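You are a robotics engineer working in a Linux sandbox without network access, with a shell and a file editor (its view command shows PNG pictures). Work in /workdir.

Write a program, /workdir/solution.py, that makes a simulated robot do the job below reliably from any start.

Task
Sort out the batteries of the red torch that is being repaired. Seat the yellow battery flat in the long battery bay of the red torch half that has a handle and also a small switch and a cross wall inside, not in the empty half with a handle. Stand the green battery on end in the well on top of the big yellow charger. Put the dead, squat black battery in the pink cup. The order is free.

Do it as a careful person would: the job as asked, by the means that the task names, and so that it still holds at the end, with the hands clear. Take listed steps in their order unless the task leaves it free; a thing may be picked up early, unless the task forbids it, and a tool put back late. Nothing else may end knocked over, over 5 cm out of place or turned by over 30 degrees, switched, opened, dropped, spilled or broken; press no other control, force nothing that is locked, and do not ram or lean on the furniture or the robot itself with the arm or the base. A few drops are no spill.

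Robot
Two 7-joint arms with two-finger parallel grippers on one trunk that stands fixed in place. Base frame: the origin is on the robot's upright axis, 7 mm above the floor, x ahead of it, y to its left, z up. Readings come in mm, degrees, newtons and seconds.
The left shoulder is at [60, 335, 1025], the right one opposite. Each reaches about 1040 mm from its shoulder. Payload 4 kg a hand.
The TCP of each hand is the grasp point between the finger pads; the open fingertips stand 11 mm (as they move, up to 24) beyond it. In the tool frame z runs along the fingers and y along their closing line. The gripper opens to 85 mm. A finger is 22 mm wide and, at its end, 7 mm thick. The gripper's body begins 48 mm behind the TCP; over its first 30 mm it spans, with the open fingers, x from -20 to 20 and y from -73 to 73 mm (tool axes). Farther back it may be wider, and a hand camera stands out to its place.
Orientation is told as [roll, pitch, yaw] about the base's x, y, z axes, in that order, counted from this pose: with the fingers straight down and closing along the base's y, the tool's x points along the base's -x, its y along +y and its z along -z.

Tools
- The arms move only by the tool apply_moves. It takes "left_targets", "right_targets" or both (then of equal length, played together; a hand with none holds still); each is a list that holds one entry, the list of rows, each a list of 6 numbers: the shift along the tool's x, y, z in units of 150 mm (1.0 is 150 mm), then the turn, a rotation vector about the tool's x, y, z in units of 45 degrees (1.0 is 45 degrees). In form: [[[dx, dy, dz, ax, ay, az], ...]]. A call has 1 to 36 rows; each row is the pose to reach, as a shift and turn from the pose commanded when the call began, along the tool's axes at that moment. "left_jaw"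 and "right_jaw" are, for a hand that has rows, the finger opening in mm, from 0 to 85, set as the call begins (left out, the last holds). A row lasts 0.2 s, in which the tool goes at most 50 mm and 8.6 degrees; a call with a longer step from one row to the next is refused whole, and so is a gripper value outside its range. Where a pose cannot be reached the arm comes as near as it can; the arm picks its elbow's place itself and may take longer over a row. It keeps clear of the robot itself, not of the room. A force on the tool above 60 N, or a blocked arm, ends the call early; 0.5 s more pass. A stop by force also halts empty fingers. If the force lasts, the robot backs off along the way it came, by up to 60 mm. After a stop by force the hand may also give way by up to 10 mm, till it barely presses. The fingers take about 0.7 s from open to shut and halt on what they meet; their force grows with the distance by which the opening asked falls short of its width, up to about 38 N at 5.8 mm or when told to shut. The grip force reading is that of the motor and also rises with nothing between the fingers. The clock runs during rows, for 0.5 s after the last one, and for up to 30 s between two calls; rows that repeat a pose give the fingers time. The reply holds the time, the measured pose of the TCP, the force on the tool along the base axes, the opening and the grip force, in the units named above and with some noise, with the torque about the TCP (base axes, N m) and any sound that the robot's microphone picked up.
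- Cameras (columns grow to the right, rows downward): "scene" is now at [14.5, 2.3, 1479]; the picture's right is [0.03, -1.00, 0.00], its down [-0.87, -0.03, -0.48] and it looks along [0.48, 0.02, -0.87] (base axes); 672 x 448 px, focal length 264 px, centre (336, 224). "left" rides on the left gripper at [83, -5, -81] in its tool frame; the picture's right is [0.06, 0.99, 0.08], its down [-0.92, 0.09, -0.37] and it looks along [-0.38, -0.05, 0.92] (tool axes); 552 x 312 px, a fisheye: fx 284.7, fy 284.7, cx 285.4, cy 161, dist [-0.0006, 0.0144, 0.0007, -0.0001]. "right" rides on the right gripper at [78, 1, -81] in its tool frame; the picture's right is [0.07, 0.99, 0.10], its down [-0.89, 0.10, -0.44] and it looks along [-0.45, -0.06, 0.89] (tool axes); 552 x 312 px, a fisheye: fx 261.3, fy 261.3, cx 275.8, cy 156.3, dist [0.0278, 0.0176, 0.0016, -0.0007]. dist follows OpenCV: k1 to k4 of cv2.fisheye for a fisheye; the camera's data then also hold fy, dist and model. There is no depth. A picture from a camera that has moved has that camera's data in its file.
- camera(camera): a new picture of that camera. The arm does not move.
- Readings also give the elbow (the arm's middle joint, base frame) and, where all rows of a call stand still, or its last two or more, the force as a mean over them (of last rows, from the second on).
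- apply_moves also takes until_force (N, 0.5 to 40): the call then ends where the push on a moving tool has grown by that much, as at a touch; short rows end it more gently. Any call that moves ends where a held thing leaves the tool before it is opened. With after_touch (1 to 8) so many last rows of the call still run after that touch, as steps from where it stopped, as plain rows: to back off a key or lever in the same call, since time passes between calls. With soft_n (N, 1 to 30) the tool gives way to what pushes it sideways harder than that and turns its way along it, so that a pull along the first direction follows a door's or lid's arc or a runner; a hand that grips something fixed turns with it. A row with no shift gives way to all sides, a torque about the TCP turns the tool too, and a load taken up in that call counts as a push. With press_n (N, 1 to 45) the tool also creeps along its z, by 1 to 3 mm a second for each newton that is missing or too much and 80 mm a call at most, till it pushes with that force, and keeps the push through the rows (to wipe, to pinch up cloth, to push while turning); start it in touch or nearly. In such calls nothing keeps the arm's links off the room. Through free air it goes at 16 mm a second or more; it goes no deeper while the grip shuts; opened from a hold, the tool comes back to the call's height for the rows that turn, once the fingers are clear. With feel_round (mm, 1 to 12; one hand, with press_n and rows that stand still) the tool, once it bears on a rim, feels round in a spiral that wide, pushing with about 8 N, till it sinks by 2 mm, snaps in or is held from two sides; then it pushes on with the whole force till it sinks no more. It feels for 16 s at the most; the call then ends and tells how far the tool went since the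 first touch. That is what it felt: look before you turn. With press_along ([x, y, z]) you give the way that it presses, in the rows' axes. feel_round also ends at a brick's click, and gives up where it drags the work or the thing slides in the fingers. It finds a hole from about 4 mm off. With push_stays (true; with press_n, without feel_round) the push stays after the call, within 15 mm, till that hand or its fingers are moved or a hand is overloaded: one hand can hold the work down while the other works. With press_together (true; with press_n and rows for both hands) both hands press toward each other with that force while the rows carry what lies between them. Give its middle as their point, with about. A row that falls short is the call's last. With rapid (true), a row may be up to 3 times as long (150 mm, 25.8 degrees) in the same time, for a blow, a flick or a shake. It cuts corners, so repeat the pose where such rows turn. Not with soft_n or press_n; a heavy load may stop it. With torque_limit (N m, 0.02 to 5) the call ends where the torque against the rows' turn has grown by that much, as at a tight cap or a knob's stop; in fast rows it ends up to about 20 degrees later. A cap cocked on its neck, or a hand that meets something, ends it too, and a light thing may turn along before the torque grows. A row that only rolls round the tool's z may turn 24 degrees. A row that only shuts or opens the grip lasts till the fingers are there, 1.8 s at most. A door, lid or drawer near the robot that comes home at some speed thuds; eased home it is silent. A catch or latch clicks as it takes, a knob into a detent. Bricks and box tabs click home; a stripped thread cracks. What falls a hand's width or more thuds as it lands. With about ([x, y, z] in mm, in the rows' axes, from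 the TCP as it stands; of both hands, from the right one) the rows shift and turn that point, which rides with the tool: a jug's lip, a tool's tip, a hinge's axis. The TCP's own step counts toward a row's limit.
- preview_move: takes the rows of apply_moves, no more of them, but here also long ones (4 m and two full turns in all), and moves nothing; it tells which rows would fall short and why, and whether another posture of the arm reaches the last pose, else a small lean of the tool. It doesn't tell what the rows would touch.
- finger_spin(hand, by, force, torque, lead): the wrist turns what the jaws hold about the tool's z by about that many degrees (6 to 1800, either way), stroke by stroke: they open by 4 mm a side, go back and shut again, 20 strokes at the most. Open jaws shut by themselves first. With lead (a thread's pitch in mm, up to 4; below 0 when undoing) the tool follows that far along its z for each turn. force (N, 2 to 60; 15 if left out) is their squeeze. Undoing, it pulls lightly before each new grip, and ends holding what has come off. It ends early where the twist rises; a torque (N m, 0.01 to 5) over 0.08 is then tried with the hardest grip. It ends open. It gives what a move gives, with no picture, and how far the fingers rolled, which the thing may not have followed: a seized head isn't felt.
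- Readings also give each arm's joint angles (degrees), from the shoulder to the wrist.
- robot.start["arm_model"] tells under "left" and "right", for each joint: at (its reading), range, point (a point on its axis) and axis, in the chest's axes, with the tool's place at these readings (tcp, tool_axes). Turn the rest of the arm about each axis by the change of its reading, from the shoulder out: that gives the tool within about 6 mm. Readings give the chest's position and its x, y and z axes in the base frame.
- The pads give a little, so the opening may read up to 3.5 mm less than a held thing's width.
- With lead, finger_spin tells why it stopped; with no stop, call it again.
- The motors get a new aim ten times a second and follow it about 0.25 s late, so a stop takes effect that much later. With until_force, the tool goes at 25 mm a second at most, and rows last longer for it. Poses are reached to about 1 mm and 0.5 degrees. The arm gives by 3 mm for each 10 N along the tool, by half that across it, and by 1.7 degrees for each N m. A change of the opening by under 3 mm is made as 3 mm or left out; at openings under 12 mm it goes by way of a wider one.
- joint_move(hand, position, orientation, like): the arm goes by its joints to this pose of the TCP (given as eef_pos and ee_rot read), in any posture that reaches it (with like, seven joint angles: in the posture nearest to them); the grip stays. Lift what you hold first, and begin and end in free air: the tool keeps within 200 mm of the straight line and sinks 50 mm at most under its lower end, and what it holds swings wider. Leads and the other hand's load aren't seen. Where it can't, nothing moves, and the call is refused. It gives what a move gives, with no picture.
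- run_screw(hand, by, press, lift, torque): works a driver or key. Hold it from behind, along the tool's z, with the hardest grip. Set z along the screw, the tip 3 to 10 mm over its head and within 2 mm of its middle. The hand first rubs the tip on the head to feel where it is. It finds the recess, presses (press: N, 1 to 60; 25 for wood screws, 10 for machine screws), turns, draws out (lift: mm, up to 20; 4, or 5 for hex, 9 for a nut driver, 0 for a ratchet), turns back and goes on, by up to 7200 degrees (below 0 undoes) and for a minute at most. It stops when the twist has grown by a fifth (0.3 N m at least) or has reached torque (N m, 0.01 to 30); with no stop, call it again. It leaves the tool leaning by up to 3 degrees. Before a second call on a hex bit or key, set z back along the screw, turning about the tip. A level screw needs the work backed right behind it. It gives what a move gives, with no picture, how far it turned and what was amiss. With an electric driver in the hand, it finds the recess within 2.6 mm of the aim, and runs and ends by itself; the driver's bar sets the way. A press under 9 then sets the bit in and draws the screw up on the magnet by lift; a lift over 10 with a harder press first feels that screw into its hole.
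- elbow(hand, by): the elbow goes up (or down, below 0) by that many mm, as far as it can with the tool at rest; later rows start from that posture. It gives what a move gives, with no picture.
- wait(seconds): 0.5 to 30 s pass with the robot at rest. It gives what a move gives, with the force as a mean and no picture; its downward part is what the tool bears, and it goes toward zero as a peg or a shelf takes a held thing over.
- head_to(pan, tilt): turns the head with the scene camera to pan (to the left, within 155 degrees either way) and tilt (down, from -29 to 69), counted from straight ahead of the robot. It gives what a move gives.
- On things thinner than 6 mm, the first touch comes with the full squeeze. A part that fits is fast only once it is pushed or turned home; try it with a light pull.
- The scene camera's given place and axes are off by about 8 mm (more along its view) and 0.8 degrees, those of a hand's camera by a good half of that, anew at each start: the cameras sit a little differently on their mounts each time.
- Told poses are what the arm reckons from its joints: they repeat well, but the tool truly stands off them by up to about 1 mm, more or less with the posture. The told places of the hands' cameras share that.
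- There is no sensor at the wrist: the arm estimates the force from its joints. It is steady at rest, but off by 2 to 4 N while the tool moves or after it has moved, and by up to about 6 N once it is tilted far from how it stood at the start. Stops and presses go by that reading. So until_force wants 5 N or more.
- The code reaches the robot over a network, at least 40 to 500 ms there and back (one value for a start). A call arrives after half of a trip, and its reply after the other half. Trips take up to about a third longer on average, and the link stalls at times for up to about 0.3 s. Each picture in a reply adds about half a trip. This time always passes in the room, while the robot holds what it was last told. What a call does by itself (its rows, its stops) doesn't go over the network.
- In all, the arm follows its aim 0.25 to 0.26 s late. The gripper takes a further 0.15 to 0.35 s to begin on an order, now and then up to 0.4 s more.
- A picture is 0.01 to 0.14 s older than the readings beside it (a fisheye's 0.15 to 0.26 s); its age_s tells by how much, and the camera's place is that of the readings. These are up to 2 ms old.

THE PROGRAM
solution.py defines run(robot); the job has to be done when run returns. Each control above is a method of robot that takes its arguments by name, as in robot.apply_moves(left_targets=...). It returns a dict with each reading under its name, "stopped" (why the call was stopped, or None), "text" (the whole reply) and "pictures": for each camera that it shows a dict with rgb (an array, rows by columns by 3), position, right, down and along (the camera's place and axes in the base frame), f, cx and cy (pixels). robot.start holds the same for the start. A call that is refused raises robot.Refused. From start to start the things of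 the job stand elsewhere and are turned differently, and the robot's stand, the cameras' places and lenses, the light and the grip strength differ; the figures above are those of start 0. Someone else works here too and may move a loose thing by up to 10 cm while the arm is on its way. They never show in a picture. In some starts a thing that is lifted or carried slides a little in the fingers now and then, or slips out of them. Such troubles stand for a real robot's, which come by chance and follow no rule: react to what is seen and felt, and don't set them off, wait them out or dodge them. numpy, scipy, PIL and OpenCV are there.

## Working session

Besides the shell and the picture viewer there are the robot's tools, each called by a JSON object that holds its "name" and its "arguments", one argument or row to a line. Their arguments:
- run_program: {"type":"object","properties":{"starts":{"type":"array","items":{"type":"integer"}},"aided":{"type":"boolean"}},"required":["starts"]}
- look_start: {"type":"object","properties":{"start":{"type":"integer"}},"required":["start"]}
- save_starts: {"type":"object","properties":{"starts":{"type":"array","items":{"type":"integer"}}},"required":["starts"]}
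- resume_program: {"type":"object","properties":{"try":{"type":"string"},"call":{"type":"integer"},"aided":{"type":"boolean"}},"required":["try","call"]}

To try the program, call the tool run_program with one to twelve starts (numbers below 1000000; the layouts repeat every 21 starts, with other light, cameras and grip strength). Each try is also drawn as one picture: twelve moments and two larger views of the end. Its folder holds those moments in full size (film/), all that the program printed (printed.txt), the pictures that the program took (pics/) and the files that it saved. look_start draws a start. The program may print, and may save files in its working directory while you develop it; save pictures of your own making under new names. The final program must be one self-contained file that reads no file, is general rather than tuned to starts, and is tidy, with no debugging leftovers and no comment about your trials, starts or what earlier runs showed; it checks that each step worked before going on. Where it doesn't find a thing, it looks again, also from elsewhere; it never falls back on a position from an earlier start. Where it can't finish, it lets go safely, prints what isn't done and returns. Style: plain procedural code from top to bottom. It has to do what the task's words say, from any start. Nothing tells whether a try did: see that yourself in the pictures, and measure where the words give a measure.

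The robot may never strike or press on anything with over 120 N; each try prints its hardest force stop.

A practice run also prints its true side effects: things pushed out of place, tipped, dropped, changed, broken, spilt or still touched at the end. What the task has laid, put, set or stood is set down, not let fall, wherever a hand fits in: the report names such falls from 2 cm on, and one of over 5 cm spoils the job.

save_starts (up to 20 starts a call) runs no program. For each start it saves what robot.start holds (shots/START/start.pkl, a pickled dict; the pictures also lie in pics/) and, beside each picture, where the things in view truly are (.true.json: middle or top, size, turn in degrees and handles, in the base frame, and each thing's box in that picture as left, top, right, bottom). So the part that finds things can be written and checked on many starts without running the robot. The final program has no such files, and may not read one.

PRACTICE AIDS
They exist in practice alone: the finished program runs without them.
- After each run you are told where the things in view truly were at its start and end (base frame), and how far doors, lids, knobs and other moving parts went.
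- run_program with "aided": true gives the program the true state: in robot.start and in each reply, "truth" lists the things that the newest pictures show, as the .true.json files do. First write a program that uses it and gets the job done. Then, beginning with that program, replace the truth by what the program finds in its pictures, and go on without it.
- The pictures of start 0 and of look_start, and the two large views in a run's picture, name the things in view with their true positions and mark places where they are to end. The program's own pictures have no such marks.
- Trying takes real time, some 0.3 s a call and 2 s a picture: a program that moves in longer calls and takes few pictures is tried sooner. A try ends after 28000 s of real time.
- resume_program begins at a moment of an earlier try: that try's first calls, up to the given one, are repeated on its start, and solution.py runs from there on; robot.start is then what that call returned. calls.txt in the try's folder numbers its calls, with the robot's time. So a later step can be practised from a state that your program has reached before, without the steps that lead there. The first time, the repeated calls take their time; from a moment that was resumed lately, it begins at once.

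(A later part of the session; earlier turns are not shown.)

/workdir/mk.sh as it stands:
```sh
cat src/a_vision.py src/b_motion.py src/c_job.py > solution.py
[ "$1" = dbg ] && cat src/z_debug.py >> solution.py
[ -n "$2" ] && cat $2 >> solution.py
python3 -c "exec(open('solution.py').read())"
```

```bash
cd /workdir && bash mk.sh && cp solution.py sol_v28.py && md5sum solution.py && wc -l solution.py && awk 'length>120' solution.py; grep -c "truth\|_LOG\|open(" solution.py; sed -n '/^def place_cost/,/^# -* taking up/p' solution.py
```

```text
af45b79e4d3460f87e4d16596c9dec60  solution.py
1304 solution.py
0
def place_cost(job, name, goal):
    """A cost for a place that is far from where the battery lay, is not bare, or is near the bench's edge."""
    half, pose = SHAPES[name]["half"], job["things"][name]["pose"]
    foot = patch(goal, -half - 7, half + 7)
    foot = foot[np.argsort(foot[:, 2])[:len(foot) // 7]] * (1, 1, 0) + (0, 0, job["bench"])
    own = (abs(carry(inv(pose), foot + (0, 0, 10))) < half + 3).all(1)
    bare = np.max([resample(likeness(pic, "bench"), project(pic, foot)[None])[0] for pic in job["views"][name]], 0)
    cost = 25 * np.mean((1 - bare) * ~own) + norm((goal - pose)[:2, 3]) / 50
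    return cost + max(0, 85 - on_bench(job, goal[:, 3])) / 7 + crowding(job, foot + (0, 0, 10), name) / 5


def interim_poses(job, name, pose):
    """The best places close by where the battery can be set on another face, but never on its terminals."""
    faces = [(0, (0, 0, 1)), (0, (0, 0, -1))] if up_axis(pose)[0] == 0 else [(0, (1, 0, 0))]
    if name == "black battery":  # short enough to be gripped over its terminals, though less firmly
        faces += [(20, (0, 1, 0)), (20, (0, -1, 0))]
    options = []
    for (cost, up), yaw in itertools.product(faces, range(0, 360, 30)):
        rest = shift(*pose[:2, 3], job["bench"] + abs(SHAPES[name]["half"] @ up)) @ turn("z", yaw) @ upright_on(up)
        places = [(cost + place_cost(job, name, move @ rest), move @ rest) for move in SHORT_MOVES]
        options += sorted(places, key=lambda place: place[0])[:3]
    return options


def grips(name, pose, goal):
    """Tool poses in the battery's frame from which it can be both taken up and put down, with cost and width."""
    half = SHAPES[name]["half"]
    (first, up), (second, later_up) = up_axis(pose), up_axis(goal)
    if up @ later_up < 0:
        return
    for closing, side in itertools.product(set(np.flatnonzero(half < 35)) - {first, second}, (1, -1)):
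        width = 2 * half[closing] + 3.5 * (closing == 0)  # the terminals stand out
        frame = np.eye(4)
        frame[:3, 1], frame[:3, 2] = side * np.eye(3)[closing], up
        frame[:3, 0] = np.cross(frame[:3, 1], up)
        if first != second:
            corner = shift(*(up + later_up) * (half - (19, 19 if closing == 0 else 13, 12)))
            for lean in range(15, 76, 5):
                tilt = turn("y", lean * (later_up @ frame[:3, 0]))
                grip = corner @ frame @ tilt @ UPRIGHT @ shift(z=-10)
                end_on = name != "black battery" and grip[0, 0] * grip[0, 3] > 0  # the camera would see just the end
                yield (lean / 15 - 3) ** 2 + 30 * end_on, grip, width
        else:
            depth = {"yellow battery": 19, "black battery": 13, "green battery": 28}[name]
            tilts = [0] if name == "black battery" else range(-35, 26, 5)
            for along, tilt in itertools.product((0, 14, -14, 28, -28) if name == "yellow battery" else [0], tilts):
                rearward = max(0, -along * goal[0, 0])  # that end goes down first, and the fingers must clear the wall
                tips = up * (half[first] - depth + 11 * np.sin(np.radians(abs(tilt))) + rearward / 5) + (along, 0, 0)
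                grip = shift(*tips) @ frame @ turn("y", tilt) @ UPRIGHT @ shift(z=-fingertip(width))
                yield (tilt / 15) ** 2 + abs(along) / 2 + (frame[0, 0] < -0.5), grip, width


def tipped(ahead, lift, pitch):
    """In the torch's frame, a move of the seated battery's lower rear edge and a turn that raises its front."""
    return shift(ahead - 47.5, 0, lift + 5) @ turn("y", -pitch) @ shift(47.5, 0, -5)


def awkwardness(job, hand, tool, rise, opening, name):
    """A cost for coming down to a tool pose, from the arm's limits, the things around and earlier failures."""
    local = hand_points(opening)
    points = carry(tool, local)
    body = points[local[:, 2] < -40]
    cost = strain(hand, tool, rise)[0] + crowding(job, points, name) + max(0, job["bench"] + 28 - body[:, 2].min()) / 4
    cost += 30 * any(depth_in(job, other, body).max() > 5 for other in job["things"] if other != name)
    for blocked in job["blocked"]:
        change = shift(z=-20) @ inv(blocked) @ tool @ shift(z=20)
        cost += max(0, 30 - norm(change[:3, 3]) - 25 * norm(change[[0, 2], 1]) - 15 * norm(change[:2, 2]))
    return cost


def choose_plan(job, name, target):
    """The cheapest hand, grip and goal; with no target the goal is on the bench."""
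    pose = job["things"][name]["pose"]
    base = job["things"][target]["pose"] if target else np.eye(4)
    height = {"torch": TRAVEL_HEIGHT, "charger": 105, "cup": 110}.get(target, 50)
    ends = {"torch": [(shift(z=8), height), (tipped(0, 8, BAY_PITCH), 25)], "cup": [(shift(z=60), height)]}
    best = {"cost": MOST_COST}
    for goal_cost, goal in (final_poses if target else interim_poses)(job, name, pose):
        stations = [(pose, height)] + [(base @ end @ goal, rise) for end, rise in ends.get(target, [(shift(), height)])]
        if target is None:  # the hand turns low over the bench
            stations += [(shift(z=height - 5) @ passed, 0) for passed in between(pose, goal, (0.25, 0.5, 0.75))]
        for (grip_cost, grip, width), hand in itertools.product(grips(name, pose, goal), HANDS):
            if target == "cup" and width > 40:  # jaws that wide jam in the cup
                continue
            cost = goal_cost + grip_cost
            if target is None:  # the place is free to choose, so leave the jaws ample room to open
                cost += 2 * crowding(job, carry(goal @ grip, hand_points(width + 20)), name)
            for station, rise in stations:
                if cost < best["cost"]:
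                    cost += awkwardness(job, hand, station @ grip, rise, width + 10, name)
            if cost < best["cost"]:
                best = {"cost": cost, "hand": hand, "grip": grip, "width": width, "goal": goal}
    return dict(best, name=name, target=target, height=height) if "hand" in best else None


# ---------------------------------------------------------------- taking up and putting down
```

{"name": "run_program", "arguments": {
  "starts": [94,95,96,98,99,100,101,102,103,105,107,118],
  "aided": false
}}

```text
start 94: the program ran to its end; ended at 570 s after 257 calls; force stops 0; side effects: none; picture: runs/033_start94/film.png
truly, at the start (base frame, mm): yellow battery middle [584.0, -169.0, 773.0], turned -7.0 degrees; torch battery bay top [530.0, 190.0, 763.0], turned -85.0 degrees; green battery middle [499.0, 327.0, 773.0], turned -31.0 degrees; charger well top [539.0, 603.0, 789.0], turned 72.0 degrees; tool stand middle [1162.0, 345.0, 784.0], turned -51.0 degrees; black battery middle [534.0, -232.0, 775.0], turned -96.0 degrees; heap s cup top [564.0, -433.0, 762.0], turned -82.0 degrees; torch case middle [553.0, 172.0, 771.0], turned -85.0 degrees; motor cable middle [524.0, -53.0, 769.0]; motor lead middle [526.0, -50.0, 762.0]; motor shaft middle [599.0, -97.0, 797.0], turned to 0.0 degrees (shut 0.0, open 360.0); fan motor middle [608.0, -28.0, 809.0], turned -98.0 degrees; pink wire middle [510.0, 448.0, 759.0]; red wire middle [534.0, -119.0, 760.0]; motor lead middle [489.0, 19.0, 757.0]; charger switch middle [589.0, 527.0, 838.0], slid to 0.0 (shut 0.0, open 12.0)
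truly, at the end (base frame, mm): yellow battery middle [532.0, 195.0, 778.0], turned -85.0 degrees; torch battery bay top [532.0, 193.0, 763.0], turned -85.0 degrees; green battery middle [540.0, 605.0, 837.0], turned -106.0 degrees; charger well top [539.0, 603.0, 789.0], turned 72.0 degrees; tool stand middle [1162.0, 345.0, 784.0], turned -51.0 degrees; black battery middle [564.0, -433.0, 787.0], turned -179.0 degrees; heap s cup top [564.0, -433.0, 762.0], turned -82.0 degrees; charger switch middle [589.0, 527.0, 838.0], slid to 0.0 (shut 0.0, open 12.0); plastic cup middle [564.0, -433.0, 803.0], turned -82.0 degrees; battery charger middle [561.0, 590.0, 796.0], turned 74.0 degrees; charger cord middle [510.0, 644.0, 791.0]
truly, parts that move: motor shaft turns from 0 (shut) to 360 (open) degrees: 0 at the start, 0 to 0 on the way, 0 at the end; charger switch slides from 0 (shut) to 12 (open) mm: 0 at the start, 0 to 0 on the way, 0 at the end; carton flap turns from 0 (shut) to 150 (open) degrees: -0 at the start, -0 to -0 on the way, -0 at the end; meter power key slides from 0 (shut) to 2 (open) mm: -0 at the start, -0 to -0 on the way, -0 at the end; plus contact spring slides from 0 (shut) to 3 (open) mm: -0 at the start, -0 to 1 on the way, 1 at the end; minus contact spring slides from 0 (shut) to 3 (open) mm: -0 at the start, -0 to 1 on the way, 1 at the end; tool drawer slides from 0 (shut) to 260 (open) mm: -0 at the start, -0 to -0 on the way, -0 at the end; torch switch slides from 0 (shut) to 8 (open) mm: 0 at the start, 0 to 0 on the way, 0 at the end
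Done: the green battery into the charger.
Done: the yellow battery into the torch.
Done: the black battery into the cup.

start 95: the program ran to its end; ended at 528 s after 257 calls; force stops 0; side effects: none; picture: runs/033_start95/film.png
truly, at the start (base frame, mm): yellow battery middle [609.0, -202.0, 777.0], turned -13.0 degrees; torch battery bay top [591.0, 160.0, 767.0], turned -91.0 degrees; green battery middle [573.0, 287.0, 777.0], turned 168.0 degrees; tool stand middle [1187.0, 425.0, 788.0], turned 83.0 degrees; black battery middle [552.0, -260.0, 779.0], turned -102.0 degrees; heap s cup top [614.0, -455.0, 766.0], turned -73.0 degrees; torch case middle [612.0, 140.0, 775.0], turned -91.0 degrees; motor shaft middle [630.0, -134.0, 799.0], turned to 0.0 degrees (shut 0.0, open 360.0); mains cable middle [502.0, -274.0, 744.0]; torch strap middle [538.0, -319.0, 763.0], its own corners [[587.0, -367.0, 763.0], [508.0, -257.0, 763.0], [491.0, -269.0, 760.0], [570.0, -379.0, 764.0]], 100% lying open; motor lead middle [576.0, -85.0, 771.0]; motor lead middle [534.0, -31.0, 762.0]; motor cable middle [545.0, -65.0, 764.0]; fan motor middle [646.0, -67.0, 814.0], turned -104.0 degrees; charging board middle [611.0, -137.0, 765.0], turned -29.0 degrees; torn strap end middle [629.0, -249.0, 763.0], its own corners [[607.0, -255.0, 763.0], [646.0, -264.0, 763.0], [651.0, -243.0, 763.0], [612.0, -234.0, 763.0]], 100% lying open
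truly, at the end (base frame, mm): yellow battery middle [592.0, 163.0, 782.0], turned -91.0 degrees; torch battery bay top [591.0, 161.0, 767.0], turned -91.0 degrees; green battery middle [707.0, 467.0, 841.0], turned -81.0 degrees; charger well top [707.0, 467.0, 793.0], turned -83.0 degrees; tool stand middle [1187.0, 425.0, 788.0], turned 83.0 degrees; black battery middle [616.0, -454.0, 791.0], turned 180.0 degrees; heap s cup top [614.0, -455.0, 766.0], turned -73.0 degrees; charger switch middle [630.0, 514.0, 842.0], slid to 0.0 (shut 0.0, open 12.0)
truly, parts that move: motor shaft turns from 0 (shut) to 360 (open) degrees: 0 at the start, 0 to 0 on the way, 0 at the end; charger switch slides from 0 (shut) to 12 (open) mm: 0 at the start, 0 to 0 on the way, 0 at the end; carton flap turns from 0 (shut) to 150 (open) degrees: -0 at the start, -0 to -0 on the way, -0 at the end; meter power key slides from 0 (shut) to 2 (open) mm: -0 at the start, -0 to -0 on the way, -0 at the end; torch switch slides from 0 (shut) to 8 (open) mm: 0 at the start, 0 to 0 on the way, 0 at the end; minus contact spring slides from 0 (shut) to 3 (open) mm: -0 at the start, -0 to -0 on the way, -0 at the end; plus contact spring slides from 0 (shut) to 3 (open) mm: -0 at the start, -0 to -0 on the way, -0 at the end; tool drawer slides from 0 (shut) to 260 (open) mm: -0 at the start, -0 to -0 on the way, -0 at the end
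Done: the green battery into the charger.
Done: the yellow battery into the torch.
Done: the black battery into the cup.

start 96: the program ran to its end; ended at 959 s after 484 calls; force stops 0; side effects: battery old on the floor; picture: runs/033_start96/film.png
truly, at the start (base frame, mm): yellow battery middle [649.0, -157.0, 782.0], turned -6.0 degrees; torch battery bay top [588.0, 200.0, 771.0], turned -84.0 degrees; green battery middle [536.0, 360.0, 782.0], turned -159.0 degrees; charger well top [614.0, 645.0, 798.0], turned -76.0 degrees; tool stand middle [1225.0, 329.0, 793.0], turned 129.0 degrees; black battery middle [600.0, -222.0, 784.0], turned -95.0 degrees; heap s cup top [698.0, -407.0, 771.0], turned -103.0 degrees; motor cable middle [571.0, -31.0, 768.0]; red wire middle [598.0, -108.0, 768.0]; motor shaft middle [662.0, -88.0, 803.0], turned to 0.0 degrees (shut 0.0, open 360.0); motor lead middle [587.0, -34.0, 771.0]; fan motor middle [670.0, -19.0, 818.0], turned -97.0 degrees; motor lead middle [551.0, 36.0, 766.0]; charging board middle [643.0, -93.0, 769.0], turned -22.0 degrees; mains cable middle [552.0, -242.0, 749.0]; torch strap middle [593.0, -281.0, 768.0], its own corners [[647.0, -324.0, 768.0], [555.0, -224.0, 768.0], [540.0, -238.0, 764.0], [632.0, -338.0, 768.0]], 100% lying open
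truly, at the end (base frame, mm): yellow battery middle [588.0, 204.0, 787.0], turned -83.0 degrees; torch battery bay top [588.0, 203.0, 771.0], turned -83.0 degrees; green battery middle [613.0, 645.0, 845.0], turned -74.0 degrees; charger well top [614.0, 645.0, 798.0], turned -76.0 degrees; tool stand middle [1225.0, 329.0, 793.0], turned 129.0 degrees; black battery middle [-290.0, -640.0, 24.0], turned -143.0 degrees; charger switch middle [531.0, 682.0, 846.0], slid to 0.0 (shut 0.0, open 12.0)
truly, parts that move: motor shaft turns from 0 (shut) to 360 (open) degrees: 0 at the start, 0 to 0 on the way, 0 at the end; charger switch slides from 0 (shut) to 12 (open) mm: 0 at the start, 0 to 0 on the way, 0 at the end; meter power key slides from 0 (shut) to 2 (open) mm: -0 at the start, -0 to -0 on the way, -0 at the end; carton flap turns from 0 (shut) to 150 (open) degrees: -0 at the start, -0 to -0 on the way, -0 at the end; tool drawer slides from 0 (shut) to 260 (open) mm: -0 at the start, -0 to -0 on the way, -0 at the end; iron mains switch turns from -12 (shut) to 12 (open) degrees: -12 at the start, -12 to -12 on the way, -12 at the end; minus contact spring slides from 0 (shut) to 3 (open) mm: -0 at the start, -0 to -0 on the way, -0 at the end; plus contact spring slides from 0 (shut) to 3 (open) mm: -0 at the start, -0 to 1 on the way, 1 at the end
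The yellow battery slipped out of the fingers.
The black battery slipped out of the fingers.
The black battery is not to be found.
No hand can take the black battery where it lies.
Done: the green battery into the charger.
Done: the yellow battery into the torch.
Not done: the black battery into the cup.

start 98: the program ran to its end; ended at 661 s after 292 calls; force stops 0; side effects: none; picture: runs/033_start98/film.png
truly, at the start (base frame, mm): yellow battery middle [580.0, -143.0, 772.0], turned -7.0 degrees; torch battery bay top [528.0, 216.0, 762.0], turned -85.0 degrees; green battery middle [509.0, 370.0, 772.0], turned 8.0 degrees; charger well top [499.0, 619.0, 788.0], turned -171.0 degrees; tool stand middle [1182.0, 230.0, 783.0], turned 168.0 degrees; black battery middle [529.0, -206.0, 774.0], turned -96.0 degrees; heap s cup top [611.0, -394.0, 761.0], turned -81.0 degrees; motor shaft middle [596.0, -57.0, 811.0], turned to 0.0 degrees (shut 0.0, open 360.0); black wire middle [520.0, -90.0, 759.0]; red wire middle [530.0, -93.0, 759.0]; fan motor middle [607.0, 13.0, 804.0], turned -99.0 degrees; motor cable middle [512.0, -19.0, 760.0]; motor lead middle [513.0, -15.0, 759.0]; charging board middle [576.0, -78.0, 760.0], turned -23.0 degrees; motor lead middle [491.0, 19.0, 756.0]; mains cable middle [481.0, -225.0, 739.0]
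truly, at the end (base frame, mm): yellow battery middle [528.0, 222.0, 777.0], turned -85.0 degrees; torch battery bay top [528.0, 221.0, 762.0], turned -85.0 degrees; green battery middle [496.0, 619.0, 836.0], turned 11.0 degrees; charger well top [499.0, 619.0, 788.0], turned -171.0 degrees; tool stand middle [1182.0, 230.0, 783.0], turned 168.0 degrees; black battery middle [611.0, -396.0, 786.0], turned 180.0 degrees; heap s cup top [612.0, -396.0, 761.0], turned -80.0 degrees; charger switch middle [544.0, 698.0, 837.0], slid to 0.0 (shut 0.0, open 12.0); battery charger middle [500.0, 645.0, 795.0], turned -169.0 degrees
truly, parts that move: motor shaft turns from 0 (shut) to 360 (open) degrees: 0 at the start, 0 to 0 on the way, 0 at the end; charger switch slides from 0 (shut) to 12 (open) mm: 0 at the start, 0 to 0 on the way, 0 at the end; carton flap turns from 0 (shut) to 150 (open) degrees: -0 at the start, -0 to -0 on the way, -0 at the end; meter power key slides from 0 (shut) to 2 (open) mm: -0 at the start, -0 to -0 on the way, -0 at the end; iron mains switch turns from -12 (shut) to 12 (open) degrees: -12 at the start, -12 to -12 on the way, -12 at the end; tool drawer slides from 0 (shut) to 260 (open) mm: -0 at the start, -0 to -0 on the way, -0 at the end; minus contact spring slides from 0 (shut) to 3 (open) mm: -0 at the start, -0 to 1 on the way, 1 at the end; plus contact spring slides from 0 (shut) to 3 (open) mm: -0 at the start, -0 to 1 on the way, 1 at the end
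The yellow battery slipped out of the fingers.
Done: the green battery into the charger.
Done: the yellow battery into the torch.
Done: the black battery into the cup.

start 99: the program ran to its end; ended at 595 s after 263 calls; force stops 0; side effects: none; picture: runs/033_start99/film.png
truly, at the start (base frame, mm): yellow battery middle [659.0, -206.0, 766.0], turned -7.0 degrees; torch battery bay top [605.0, 153.0, 756.0], turned -85.0 degrees; green battery middle [585.0, 311.0, 766.0], turned -7.0 degrees; charger well top [597.0, 601.0, 782.0], turned -136.0 degrees; tool stand middle [1246.0, 191.0, 777.0], turned 118.0 degrees; black battery middle [609.0, -269.0, 768.0], turned -96.0 degrees; heap s cup top [680.0, -463.0, 755.0], turned -68.0 degrees; motor cable middle [581.0, -74.0, 753.0]; mains cable middle [560.0, -289.0, 733.0]; motor lead middle [615.0, -89.0, 759.0]; motor shaft middle [673.0, -136.0, 788.0], turned to 0.0 degrees (shut 0.0, open 360.0); torch strap middle [600.0, -329.0, 752.0], its own corners [[654.0, -372.0, 752.0], [564.0, -271.0, 752.0], [548.0, -284.0, 748.0], [638.0, -386.0, 752.0]], 100% lying open; motor lead middle [565.0, -15.0, 750.0]; fan motor middle [683.0, -67.0, 802.0], turned -98.0 degrees; charging board middle [654.0, -141.0, 754.0], turned -23.0 degrees; torn strap end middle [684.0, -251.0, 752.0], its own corners [[663.0, -259.0, 752.0], [703.0, -264.0, 752.0], [705.0, -243.0, 752.0], [665.0, -238.0, 752.0]], 100% lying open
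truly, at the end (base frame, mm): yellow battery middle [603.0, 160.0, 771.0], turned -85.0 degrees; torch battery bay top [603.0, 159.0, 756.0], turned -85.0 degrees; green battery middle [596.0, 600.0, 829.0], turned 45.0 degrees; charger well top [597.0, 601.0, 782.0], turned -136.0 degrees; tool stand middle [1246.0, 191.0, 777.0], turned 118.0 degrees; black battery middle [680.0, -467.0, 780.0], turned 180.0 degrees; heap s cup top [680.0, -464.0, 755.0], turned -68.0 degrees
truly, parts that move: motor shaft turns from 0 (shut) to 360 (open) degrees: 0 at the start, 0 to 0 on the way, 0 at the end; carton flap turns from 0 (shut) to 150 (open) degrees: -0 at the start, -0 to -0 on the way, -0 at the end; meter power key slides from 0 (shut) to 2 (open) mm: -0 at the start, -0 to -0 on the way, -0 at the end; charger switch slides from 0 (shut) to 12 (open) mm: 0 at the start, 0 to 0 on the way, 0 at the end; plus contact spring slides from 0 (shut) to 3 (open) mm: -0 at the start, -0 to -0 on the way, -0 at the end; torch switch slides from 0 (shut) to 8 (open) mm: 0 at the start, 0 to 0 on the way, 0 at the end; minus contact spring slides from 0 (shut) to 3 (open) mm: -0 at the start, -0 to -0 on the way, -0 at the end; tool drawer slides from 0 (shut) to 260 (open) mm: 0 at the start, 0 to 0 on the way, 0 at the end
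Done: the green battery into the charger.
Done: the yellow battery into the torch.
Done: the black battery into the cup.

start 100: the program ran to its end; ended at 627 s after 306 calls; force stops 0; side effects: none; picture: runs/033_start100/film.png
truly, at the start (base frame, mm): yellow battery middle [664.0, -168.0, 776.0], turned -5.0 degrees; torch battery bay top [597.0, 188.0, 766.0], turned -83.0 degrees; green battery middle [570.0, 349.0, 776.0], turned 15.0 degrees; charger well top [599.0, 635.0, 792.0], turned -160.0 degrees; tool stand middle [1257.0, 357.0, 787.0], turned -136.0 degrees; black battery middle [616.0, -234.0, 778.0], turned -94.0 degrees; heap s cup top [677.0, -430.0, 765.0], turned -76.0 degrees; motor cable middle [589.0, -48.0, 763.0]; motor lead middle [574.0, -18.0, 762.0]; motor lead middle [602.0, -52.0, 766.0]; red wire middle [612.0, -120.0, 762.0]; fan motor middle [683.0, -30.0, 812.0], turned -96.0 degrees; motor shaft middle [675.0, -98.0, 797.0], turned to 0.0 degrees (shut 0.0, open 360.0); charging board middle [657.0, -104.0, 764.0], turned -21.0 degrees; mains cable middle [568.0, -254.0, 743.0]; torch strap middle [610.0, -293.0, 762.0], its own corners [[665.0, -335.0, 762.0], [571.0, -236.0, 762.0], [556.0, -251.0, 758.0], [650.0, -349.0, 762.0]], 100% lying open
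truly, at the end (base frame, mm): yellow battery middle [593.0, 195.0, 781.0], turned -84.0 degrees; torch battery bay top [592.0, 193.0, 766.0], turned -84.0 degrees; green battery middle [599.0, 635.0, 840.0], turned 103.0 degrees; charger well top [599.0, 635.0, 792.0], turned -160.0 degrees; tool stand middle [1257.0, 357.0, 787.0], turned -136.0 degrees; black battery middle [673.0, -426.0, 790.0], turned -178.0 degrees; heap s cup top [674.0, -428.0, 765.0], turned -75.0 degrees
truly, parts that move: motor shaft turns from 0 (shut) to 360 (open) degrees: 0 at the start, 0 to 0 on the way, 0 at the end; carton flap turns from 0 (shut) to 150 (open) degrees: -0 at the start, -0 to -0 on the way, -0 at the end; meter power key slides from 0 (shut) to 2 (open) mm: -0 at the start, -0 to -0 on the way, -0 at the end; charger switch slides from 0 (shut) to 12 (open) mm: 0 at the start, 0 to 0 on the way, 0 at the end; plus contact spring slides from 0 (shut) to 3 (open) mm: -0 at the start, -0 to -0 on the way, -0 at the end; torch switch slides from 0 (shut) to 8 (open) mm: 0 at the start, 0 to 0 on the way, 0 at the end; minus contact spring slides from 0 (shut) to 3 (open) mm: -0 at the start, -0 to -0 on the way, -0 at the end; tool drawer slides from 0 (shut) to 260 (open) mm: -0 at the start, -0 to -0 on the way, -0 at the end
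The yellow battery slipped out of the fingers.
Done: the green battery into the charger.
Done: the yellow battery into the torch.
Done: the black battery into the cup.

start 101: the program ran to its end; ended at 521 s after 254 calls; force stops 0; side effects: none; picture: runs/033_start101/film.png
truly, at the start (base frame, mm): yellow battery middle [612.0, -178.0, 779.0], turned -9.0 degrees; torch battery bay top [574.0, 182.0, 769.0], turned -87.0 degrees; green battery middle [565.0, 326.0, 779.0], turned -102.0 degrees; charger well top [603.0, 637.0, 795.0], turned -144.0 degrees; tool stand middle [1227.0, 431.0, 790.0], turned -44.0 degrees; black battery middle [559.0, -240.0, 781.0], turned -98.0 degrees; heap s cup top [618.0, -424.0, 768.0], turned -71.0 degrees; black wire middle [554.0, -123.0, 766.0]; red wire middle [564.0, -127.0, 765.0]; motor shaft middle [629.0, -109.0, 801.0], turned to 0.0 degrees (shut 0.0, open 360.0); motor lead middle [559.0, -57.0, 768.0]; mains cable middle [510.0, -257.0, 746.0]; motor cable middle [541.0, -45.0, 766.0]; fan motor middle [642.0, -41.0, 815.0], turned -100.0 degrees; torch strap middle [549.0, -299.0, 765.0], its own corners [[600.0, -345.0, 765.0], [515.0, -239.0, 765.0], [499.0, -252.0, 762.0], [584.0, -357.0, 765.0]], 100% lying open; charging board middle [611.0, -114.0, 767.0], turned -25.0 degrees
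truly, at the end (base frame, mm): yellow battery middle [574.0, 186.0, 784.0], turned -87.0 degrees; torch battery bay top [574.0, 185.0, 769.0], turned -87.0 degrees; green battery middle [606.0, 639.0, 843.0], turned -144.0 degrees; tool stand middle [1227.0, 431.0, 790.0], turned -44.0 degrees; black battery middle [619.0, -423.0, 793.0], turned 179.0 degrees; heap s cup top [618.0, -424.0, 768.0], turned -71.0 degrees
truly, parts that move: motor shaft turns from 0 (shut) to 360 (open) degrees: 0 at the start, 0 to 0 on the way, 0 at the end; carton flap turns from 0 (shut) to 150 (open) degrees: -0 at the start, -0 to -0 on the way, -0 at the end; meter power key slides from 0 (shut) to 2 (open) mm: -0 at the start, -0 to -0 on the way, -0 at the end; charger switch slides from 0 (shut) to 12 (open) mm: 0 at the start, 0 to 0 on the way, 0 at the end; tool drawer slides from 0 (shut) to 260 (open) mm: -0 at the start, -0 to -0 on the way, -0 at the end; iron mains switch turns from -12 (shut) to 12 (open) degrees: -12 at the start, -12 to -12 on the way, -12 at the end; minus contact spring slides from 0 (shut) to 3 (open) mm: -0 at the start, -0 to 1 on the way, 1 at the end; plus contact spring slides from 0 (shut) to 3 (open) mm: -0 at the start, -0 to 1 on the way, 1 at the end
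Done: the green battery into the charger.
Done: the yellow battery into the torch.
Done: the black battery into the cup.

start 102: the program ran to its end; ended at 551 s after 269 calls; force stops 0; side effects: none; picture: runs/033_start102/film.png
truly, at the start (base frame, mm): yellow battery middle [651.0, -105.0, 780.0], turned -6.0 degrees; torch battery bay top [588.0, 252.0, 769.0], turned -84.0 degrees; green battery middle [564.0, 409.0, 780.0], turned -3.0 degrees; tool stand middle [1214.0, 395.0, 791.0], turned 22.0 degrees; black battery middle [602.0, -170.0, 782.0], turned -95.0 degrees; heap s cup top [699.0, -356.0, 769.0], turned -87.0 degrees; torch case middle [611.0, 234.0, 778.0], turned -84.0 degrees; pink wire middle [561.0, 510.0, 765.0]; black cable middle [474.0, 541.0, 745.0]; motor lead middle [576.0, 30.0, 767.0]; motor cable middle [570.0, 24.0, 767.0]; fan motor middle [671.0, 33.0, 816.0], turned -97.0 degrees; charger switch middle [475.0, 652.0, 844.0], slid to 0.0 (shut 0.0, open 12.0); wooden block middle [676.0, 72.0, 771.0], turned -97.0 degrees; yellow wire middle [466.0, 521.0, 707.0]; motor lead middle [603.0, 6.0, 773.0]
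truly, at the end (base frame, mm): yellow battery middle [585.0, 256.0, 785.0], turned -83.0 degrees; torch battery bay top [584.0, 254.0, 769.0], turned -83.0 degrees; charger well top [562.0, 676.0, 795.0], turned -36.0 degrees; tool stand middle [1214.0, 395.0, 791.0], turned 22.0 degrees; black battery middle [705.0, -355.0, 793.0], turned 180.0 degrees; heap s cup top [702.0, -355.0, 769.0], turned -87.0 degrees; battery charger middle [543.0, 658.0, 802.0], turned -34.0 degrees
truly, parts that move: charger switch slides from 0 (shut) to 12 (open) mm: 0 at the start, 0 to 0 on the way, 0 at the end; carton flap turns from 0 (shut) to 150 (open) degrees: -0 at the start, -0 to -0 on the way, -0 at the end; meter power key slides from 0 (shut) to 2 (open) mm: -0 at the start, -0 to -0 on the way, -0 at the end; plus contact spring slides from 0 (shut) to 3 (open) mm: -0 at the start, -0 to 1 on the way, 1 at the end; tool drawer slides from 0 (shut) to 260 (open) mm: -0 at the start, -0 to -0 on the way, -0 at the end; iron mains switch turns from -12 (shut) to 12 (open) degrees: -12 at the start, -12 to -12 on the way, -12 at the end; minus contact spring slides from 0 (shut) to 3 (open) mm: -0 at the start, -0 to 1 on the way, 1 at the end; torch switch slides from 0 (shut) to 8 (open) mm: 0 at the start, 0 to 0 on the way, 0 at the end
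Done: the green battery into the charger.
Done: the yellow battery into the torch.
Done: the black battery into the cup.

start 103: the program ran to its end; ended at 522 s after 256 calls; force stops 0; side effects: none; picture: runs/033_start103/film.png
truly, at the start (base frame, mm): yellow battery middle [643.0, -121.0, 771.0], turned -6.0 degrees; torch battery bay top [583.0, 237.0, 761.0], turned -84.0 degrees; green battery middle [558.0, 396.0, 771.0], turned -2.0 degrees; charger well top [539.0, 679.0, 787.0], turned -1.0 degrees; tool stand middle [1202.0, 484.0, 782.0], turned 106.0 degrees; black battery middle [594.0, -185.0, 773.0], turned -95.0 degrees; heap s cup top [679.0, -363.0, 760.0], turned -86.0 degrees; motor cable middle [582.0, -7.0, 767.0]; red wire middle [592.0, -72.0, 757.0]; torch case middle [607.0, 219.0, 769.0], turned -84.0 degrees; motor shaft middle [656.0, -51.0, 792.0], turned to 0.0 degrees (shut 0.0, open 360.0); motor lead middle [584.0, -4.0, 761.0]; motor lead middle [569.0, 15.0, 758.0]; fan motor middle [665.0, 17.0, 807.0], turned -97.0 degrees; mains cable middle [546.0, -205.0, 738.0]; charging board middle [638.0, -56.0, 758.0], turned -22.0 degrees
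truly, at the end (base frame, mm): yellow battery middle [582.0, 242.0, 776.0], turned -85.0 degrees; torch battery bay top [582.0, 241.0, 761.0], turned -85.0 degrees; green battery middle [540.0, 680.0, 835.0], turned 129.0 degrees; tool stand middle [1202.0, 484.0, 782.0], turned 106.0 degrees; black battery middle [677.0, -364.0, 785.0], turned -178.0 degrees; charger switch middle [481.0, 609.0, 836.0], slid to -0.0 (shut 0.0, open 12.0)
truly, parts that move: motor shaft turns from 0 (shut) to 360 (open) degrees: 0 at the start, 0 to 0 on the way, 0 at the end; charger switch slides from 0 (shut) to 12 (open) mm: 0 at the start, 0 to 0 on the way, -0 at the end; carton flap turns from 0 (shut) to 150 (open) degrees: -0 at the start, -0 to -0 on the way, -0 at the end; meter power key slides from 0 (shut) to 2 (open) mm: -0 at the start, -0 to -0 on the way, -0 at the end; plus contact spring slides from 0 (shut) to 3 (open) mm: -0 at the start, -0 to -0 on the way, -0 at the end; minus contact spring slides from 0 (shut) to 3 (open) mm: -0 at the start, -0 to -0 on the way, -0 at the end; iron mains switch turns from -12 (shut) to 12 (open) degrees: -12 at the start, -12 to -12 on the way, -12 at the end; tool drawer slides from 0 (shut) to 260 (open) mm: -0 at the start, -0 to -0 on the way, -0 at the end
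Done: the green battery into the charger.
Done: the yellow battery into the torch.
Done: the black battery into the cup.

start 105: the program ran to its end; ended at 572 s after 259 calls; force stops 0; side effects: none; picture: runs/033_start105/film.png
truly, at the start (base frame, mm): yellow battery middle [603.0, -169.0, 768.0], turned -9.0 degrees; torch battery bay top [563.0, 192.0, 758.0], turned -87.0 degrees; green battery middle [510.0, 346.0, 768.0], turned 98.0 degrees; tool stand middle [1182.0, 227.0, 779.0], turned -176.0 degrees; black battery middle [550.0, -230.0, 770.0], turned -98.0 degrees; heap s cup top [632.0, -421.0, 757.0], turned -99.0 degrees; black wire middle [544.0, -113.0, 755.0]; motor shaft middle [620.0, -99.0, 790.0], turned to 0.0 degrees (shut 0.0, open 360.0); red wire middle [554.0, -117.0, 754.0]; motor lead middle [551.0, -47.0, 758.0]; torch switch middle [535.0, 98.0, 769.0], slid to 0.0 (shut 0.0, open 8.0); fan motor middle [632.0, -31.0, 804.0], turned -100.0 degrees; motor lead middle [550.0, -35.0, 760.0]; motor cable middle [526.0, -29.0, 754.0]; torch case middle [586.0, 173.0, 766.0], turned -87.0 degrees; mains cable middle [501.0, -247.0, 735.0]
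truly, at the end (base frame, mm): yellow battery middle [563.0, 196.0, 773.0], turned -87.0 degrees; torch battery bay top [563.0, 195.0, 758.0], turned -87.0 degrees; green battery middle [560.0, 654.0, 832.0], turned -177.0 degrees; tool stand middle [1182.0, 227.0, 779.0], turned -176.0 degrees; black battery middle [634.0, -420.0, 782.0], turned -179.0 degrees; heap s cup top [632.0, -421.0, 757.0], turned -99.0 degrees
truly, parts that move: motor shaft turns from 0 (shut) to 360 (open) degrees: 0 at the start, 0 to 0 on the way, 0 at the end; torch switch slides from 0 (shut) to 8 (open) mm: 0 at the start, 0 to 0 on the way, 0 at the end; charger switch slides from 0 (shut) to 12 (open) mm: 0 at the start, 0 to 0 on the way, -0 at the end; carton flap turns from 0 (shut) to 150 (open) degrees: -0 at the start, -0 to -0 on the way, -0 at the end; meter power key slides from 0 (shut) to 2 (open) mm: -0 at the start, -0 to -0 on the way, -0 at the end; iron mains switch turns from -12 (shut) to 12 (open) degrees: -12 at the start, -12 to -12 on the way, -12 at the end; tool drawer slides from 0 (shut) to 260 (open) mm: -0 at the start, -0 to -0 on the way, -0 at the end; minus contact spring slides from 0 (shut) to 3 (open) mm: -0 at the start, -0 to 1 on the way, 1 at the end
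Done: the green battery into the charger.
Done: the yellow battery into the torch.
Done: the black battery into the cup.

start 107: the program ran to its end; ended at 539 s after 260 calls; force stops 0; side effects: none; picture: runs/033_start107/film.png
truly, at the start (base frame, mm): yellow battery middle [557.0, -319.0, 781.0], turned -19.0 degrees; torch battery bay top [578.0, 43.0, 771.0], turned -97.0 degrees; green battery middle [551.0, 193.0, 781.0], turned -92.0 degrees; charger well top [649.0, 426.0, 797.0], turned 100.0 degrees; tool stand middle [1243.0, 219.0, 792.0], turned 32.0 degrees; black battery middle [495.0, -371.0, 783.0], turned -108.0 degrees; heap s cup top [501.0, -594.0, 770.0], turned -82.0 degrees; motor shaft middle [585.0, -253.0, 803.0], turned to 0.0 degrees (shut 0.0, open 360.0); torch strap middle [475.0, -428.0, 767.0], its own corners [[518.0, -481.0, 767.0], [451.0, -363.0, 767.0], [433.0, -373.0, 763.0], [500.0, -491.0, 767.0]], 100% lying open; black wire middle [509.0, -255.0, 768.0]; red wire middle [518.0, -260.0, 767.0]; mains cable middle [444.0, -380.0, 748.0]; torn strap end middle [573.0, -368.0, 767.0], its own corners [[550.0, -371.0, 767.0], [588.0, -384.0, 767.0], [595.0, -365.0, 767.0], [557.0, -352.0, 767.0]], 100% lying open; fan motor middle [609.0, -188.0, 817.0], turned -110.0 degrees; charging board middle [566.0, -255.0, 769.0], turned -35.0 degrees; torch cover middle [599.0, -448.0, 779.0], turned -27.0 degrees
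truly, at the end (base frame, mm): yellow battery middle [575.0, 48.0, 786.0], turned -96.0 degrees; torch battery bay top [576.0, 47.0, 771.0], turned -96.0 degrees; green battery middle [652.0, 423.0, 844.0], turned 102.0 degrees; charger well top [649.0, 426.0, 797.0], turned 100.0 degrees; tool stand middle [1243.0, 219.0, 792.0], turned 32.0 degrees; black battery middle [502.0, -594.0, 795.0], turned 148.0 degrees; heap s cup top [501.0, -594.0, 770.0], turned -82.0 degrees; plastic cup middle [501.0, -594.0, 811.0], turned -82.0 degrees; torch strap middle [475.0, -428.0, 767.0], its own corners [[518.0, -481.0, 768.0], [451.0, -363.0, 767.0], [433.0, -374.0, 763.0], [500.0, -491.0, 768.0]], 100% lying open
truly, parts that move: motor shaft turns from 0 (shut) to 360 (open) degrees: 0 at the start, 0 to 0 on the way, 0 at the end; charger switch slides from 0 (shut) to 12 (open) mm: 0 at the start, 0 to 0 on the way, 0 at the end; carton flap turns from 0 (shut) to 150 (open) degrees: -0 at the start, -0 to -0 on the way, -0 at the end; meter power key slides from 0 (shut) to 2 (open) mm: -0 at the start, -0 to -0 on the way, -0 at the end; plus contact spring slides from 0 (shut) to 3 (open) mm: -0 at the start, -0 to 1 on the way, 1 at the end; minus contact spring slides from 0 (shut) to 3 (open) mm: -0 at the start, -0 to 1 on the way, 1 at the end; tool drawer slides from 0 (shut) to 260 (open) mm: -0 at the start, -0 to -0 on the way, -0 at the end; iron mains switch turns from -12 (shut) to 12 (open) degrees: -12 at the start, -12 to -12 on the way, -12 at the end
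Done: the green battery into the charger.
Done: the yellow battery into the torch.
Done: the black battery into the cup.

start 118: the program ran to its end; ended at 545 s after 260 calls; force stops 0; side effects: none; picture: runs/033_start118/film.png
truly, at the start (base frame, mm): yellow battery middle [536.0, -265.0, 772.0], turned -17.0 degrees; torch battery bay top [544.0, 98.0, 761.0], turned -95.0 degrees; green battery middle [513.0, 291.0, 772.0], turned -93.0 degrees; tool stand middle [1264.0, 230.0, 782.0], turned -83.0 degrees; black battery middle [475.0, -319.0, 773.0], turned -106.0 degrees; heap s cup top [496.0, -546.0, 760.0], turned -93.0 degrees; torch case middle [563.0, 76.0, 769.0], turned -95.0 degrees; motor shaft middle [562.0, -197.0, 795.0], turned to 0.0 degrees (shut 0.0, open 360.0); red wire middle [495.0, -207.0, 758.0]; fan motor middle [583.0, -131.0, 807.0], turned -108.0 degrees; motor lead middle [510.0, -146.0, 764.0]; motor cable middle [482.0, -122.0, 758.0]; charging board middle [542.0, -201.0, 759.0], turned -33.0 degrees; motor lead middle [476.0, -56.0, 755.0]; torch strap middle [457.0, -376.0, 757.0], its own corners [[502.0, -428.0, 758.0], [431.0, -313.0, 757.0], [414.0, -323.0, 754.0], [485.0, -439.0, 758.0]], 100% lying open; pink wire middle [568.0, 355.0, 757.0]
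truly, at the end (base frame, mm): yellow battery middle [541.0, 101.0, 776.0], turned -95.0 degrees; torch battery bay top [541.0, 100.0, 761.0], turned -95.0 degrees; green battery middle [591.0, 534.0, 835.0], turned 18.0 degrees; tool stand middle [1264.0, 230.0, 782.0], turned -83.0 degrees; black battery middle [497.0, -543.0, 785.0], turned 147.0 degrees; heap s cup top [496.0, -546.0, 760.0], turned -92.0 degrees; charger switch middle [509.0, 495.0, 836.0], slid to 0.0 (shut 0.0, open 12.0); plastic cup middle [496.0, -546.0, 802.0], turned -92.0 degrees; battery charger middle [575.0, 514.0, 794.0], turned -24.0 degrees
truly, parts that move: motor shaft turns from 0 (shut) to 360 (open) degrees: 0 at the start, 0 to 0 on the way, 0 at the end; charger switch slides from 0 (shut) to 12 (open) mm: 0 at the start, 0 to 0 on the way, 0 at the end; carton flap turns from 0 (shut) to 150 (open) degrees: -0 at the start, -0 to -0 on the way, -0 at the end; meter power key slides from 0 (shut) to 2 (open) mm: -0 at the start, -0 to -0 on the way, -0 at the end; plus contact spring slides from 0 (shut) to 3 (open) mm: -0 at the start, -0 to 1 on the way, 1 at the end; tool drawer slides from 0 (shut) to 260 (open) mm: -0 at the start, -0 to -0 on the way, -0 at the end; iron mains switch turns from -12 (shut) to 12 (open) degrees: -12 at the start, -12 to -12 on the way, -12 at the end; minus contact spring slides from 0 (shut) to 3 (open) mm: -0 at the start, -0 to 1 on the way, 1 at the end
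Done: the green battery into the charger.
Done: the yellow battery into the torch.
Done: the black battery into the cup.
```

View /workdir/runs/033_start102/film.png

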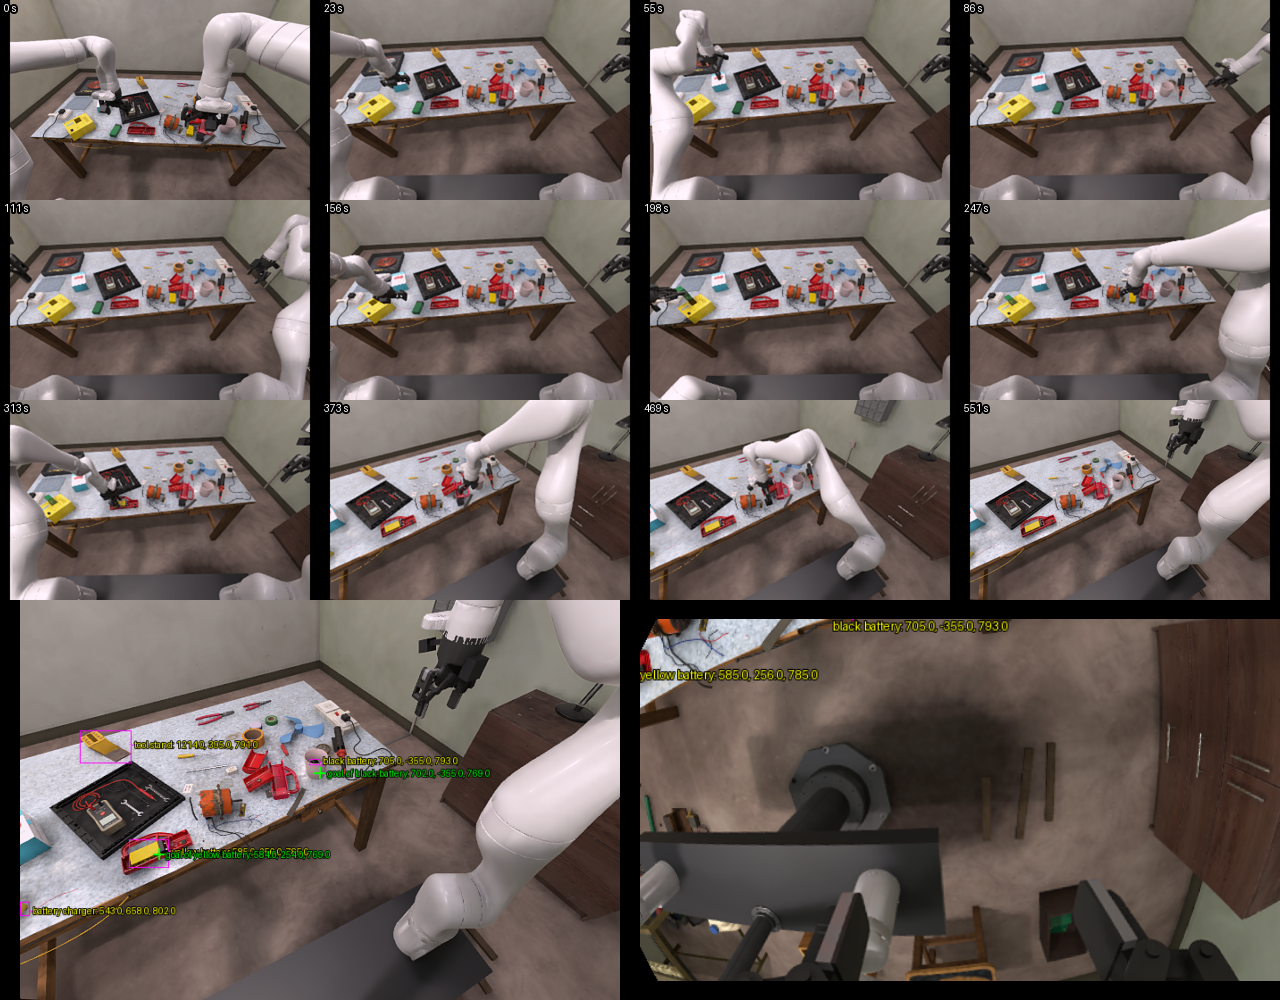

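View /workdir/runs/033_start96/film.png

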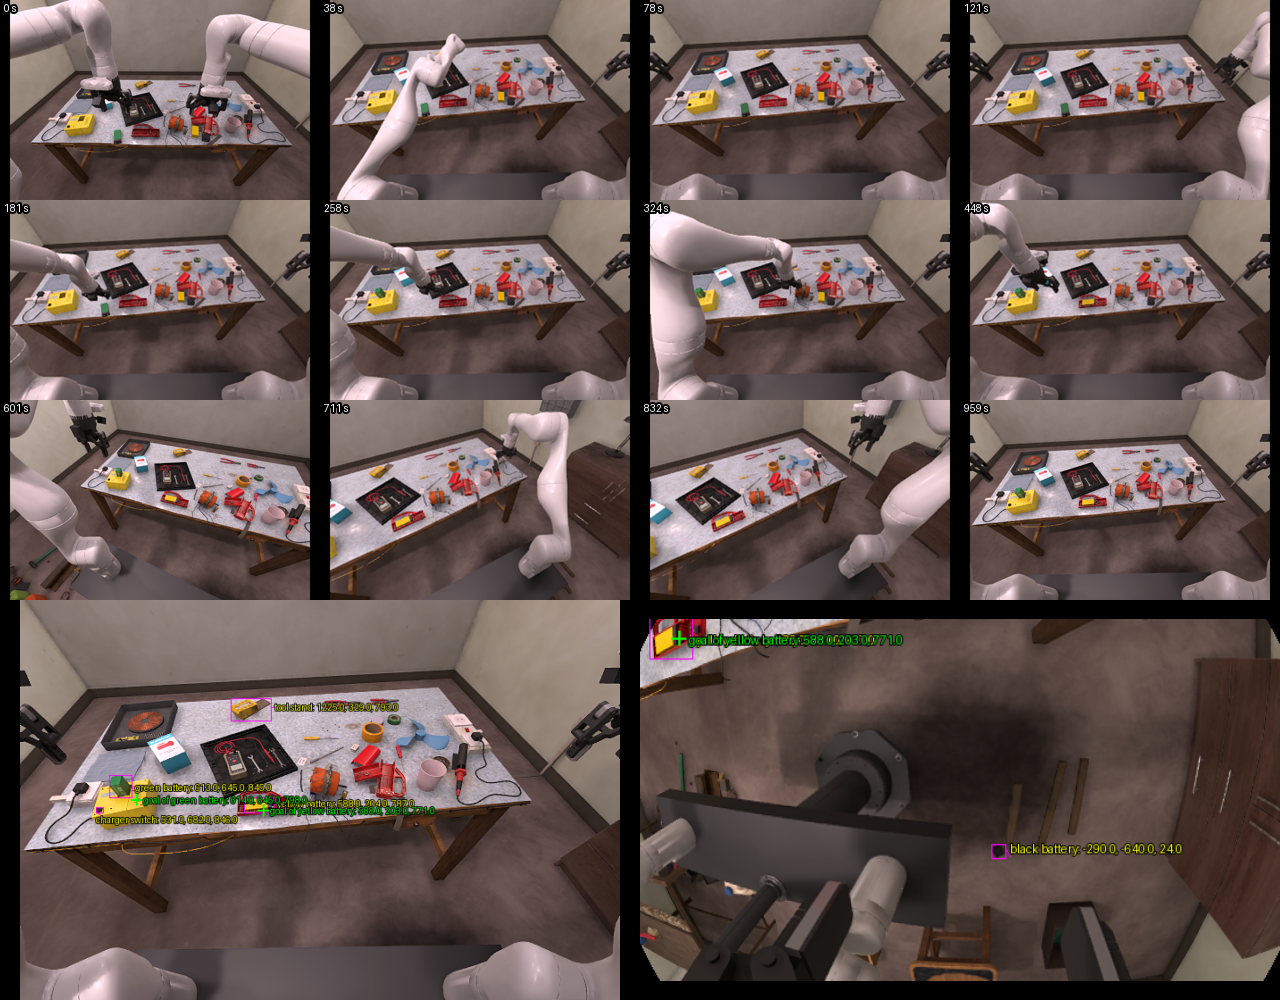

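```bash
cd /workdir; md5sum solution.py; ls runs/033_start96; cat runs/033_start96/printed.txt; cat runs/033_start102/printed.txt; cat pc.py
```

```text
af45b79e4d3460f87e4d16596c9dec60  solution.py
calls.txt
film
film.png
pics
printed.txt
solution.py
The yellow battery slipped out of the fingers.
The black battery slipped out of the fingers.
The black battery is not to be found.
No hand can take the black battery where it lies.
Done: the green battery into the charger.
Done: the yellow battery into the torch.
Not done: the black battery into the cup.
Done: the green battery into the charger.
Done: the yellow battery into the torch.
Done: the black battery into the cup.
import sys,glob,json,os
from PIL import Image, ImageDraw
d=glob.glob(f'runs/{int(sys.argv[1]):03d}_start{sys.argv[2]}')[0]
calls=[l.split() for l in open(d+'/calls.txt')]
cams=[c for c in calls if c[-1]=='camera']
pics=sorted(f for f in glob.glob(d+'/pics/*.png') if '/000_' not in f)
if len(sys.argv)==4:
    it=iter(pics); o=[]
    for c in calls:
        s=f"{c[0]}:{c[1]}{c[-1][0]}"
        if c[-1]=='camera':
            f=next(it); s+=f"[{os.path.basename(f)[:5]} {[round(v) for v in json.load(open(f[:-3]+'json'))['position']]}]\n"
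        if int(c[0])>=int(sys.argv[3]): o.append(s)
    print(' '.join(o))
else:
    sel=[(c,f) for c,f in zip(cams,pics) if c[0] in sys.argv[3:]]
    im=Image.new('RGB',(1104,312*((len(sel)+1)//2)))
    for i,(c,f) in enumerate(sel):
        p=Image.open(f).convert('RGB').resize((552,312)); ImageDraw.Draw(p).text((3,3),' '.join(c[:2]),fill=(255,255,0)); im.paste(p,((i%2)*552,(i//2)*312))
    im.save('/tmp/pc.png')
```

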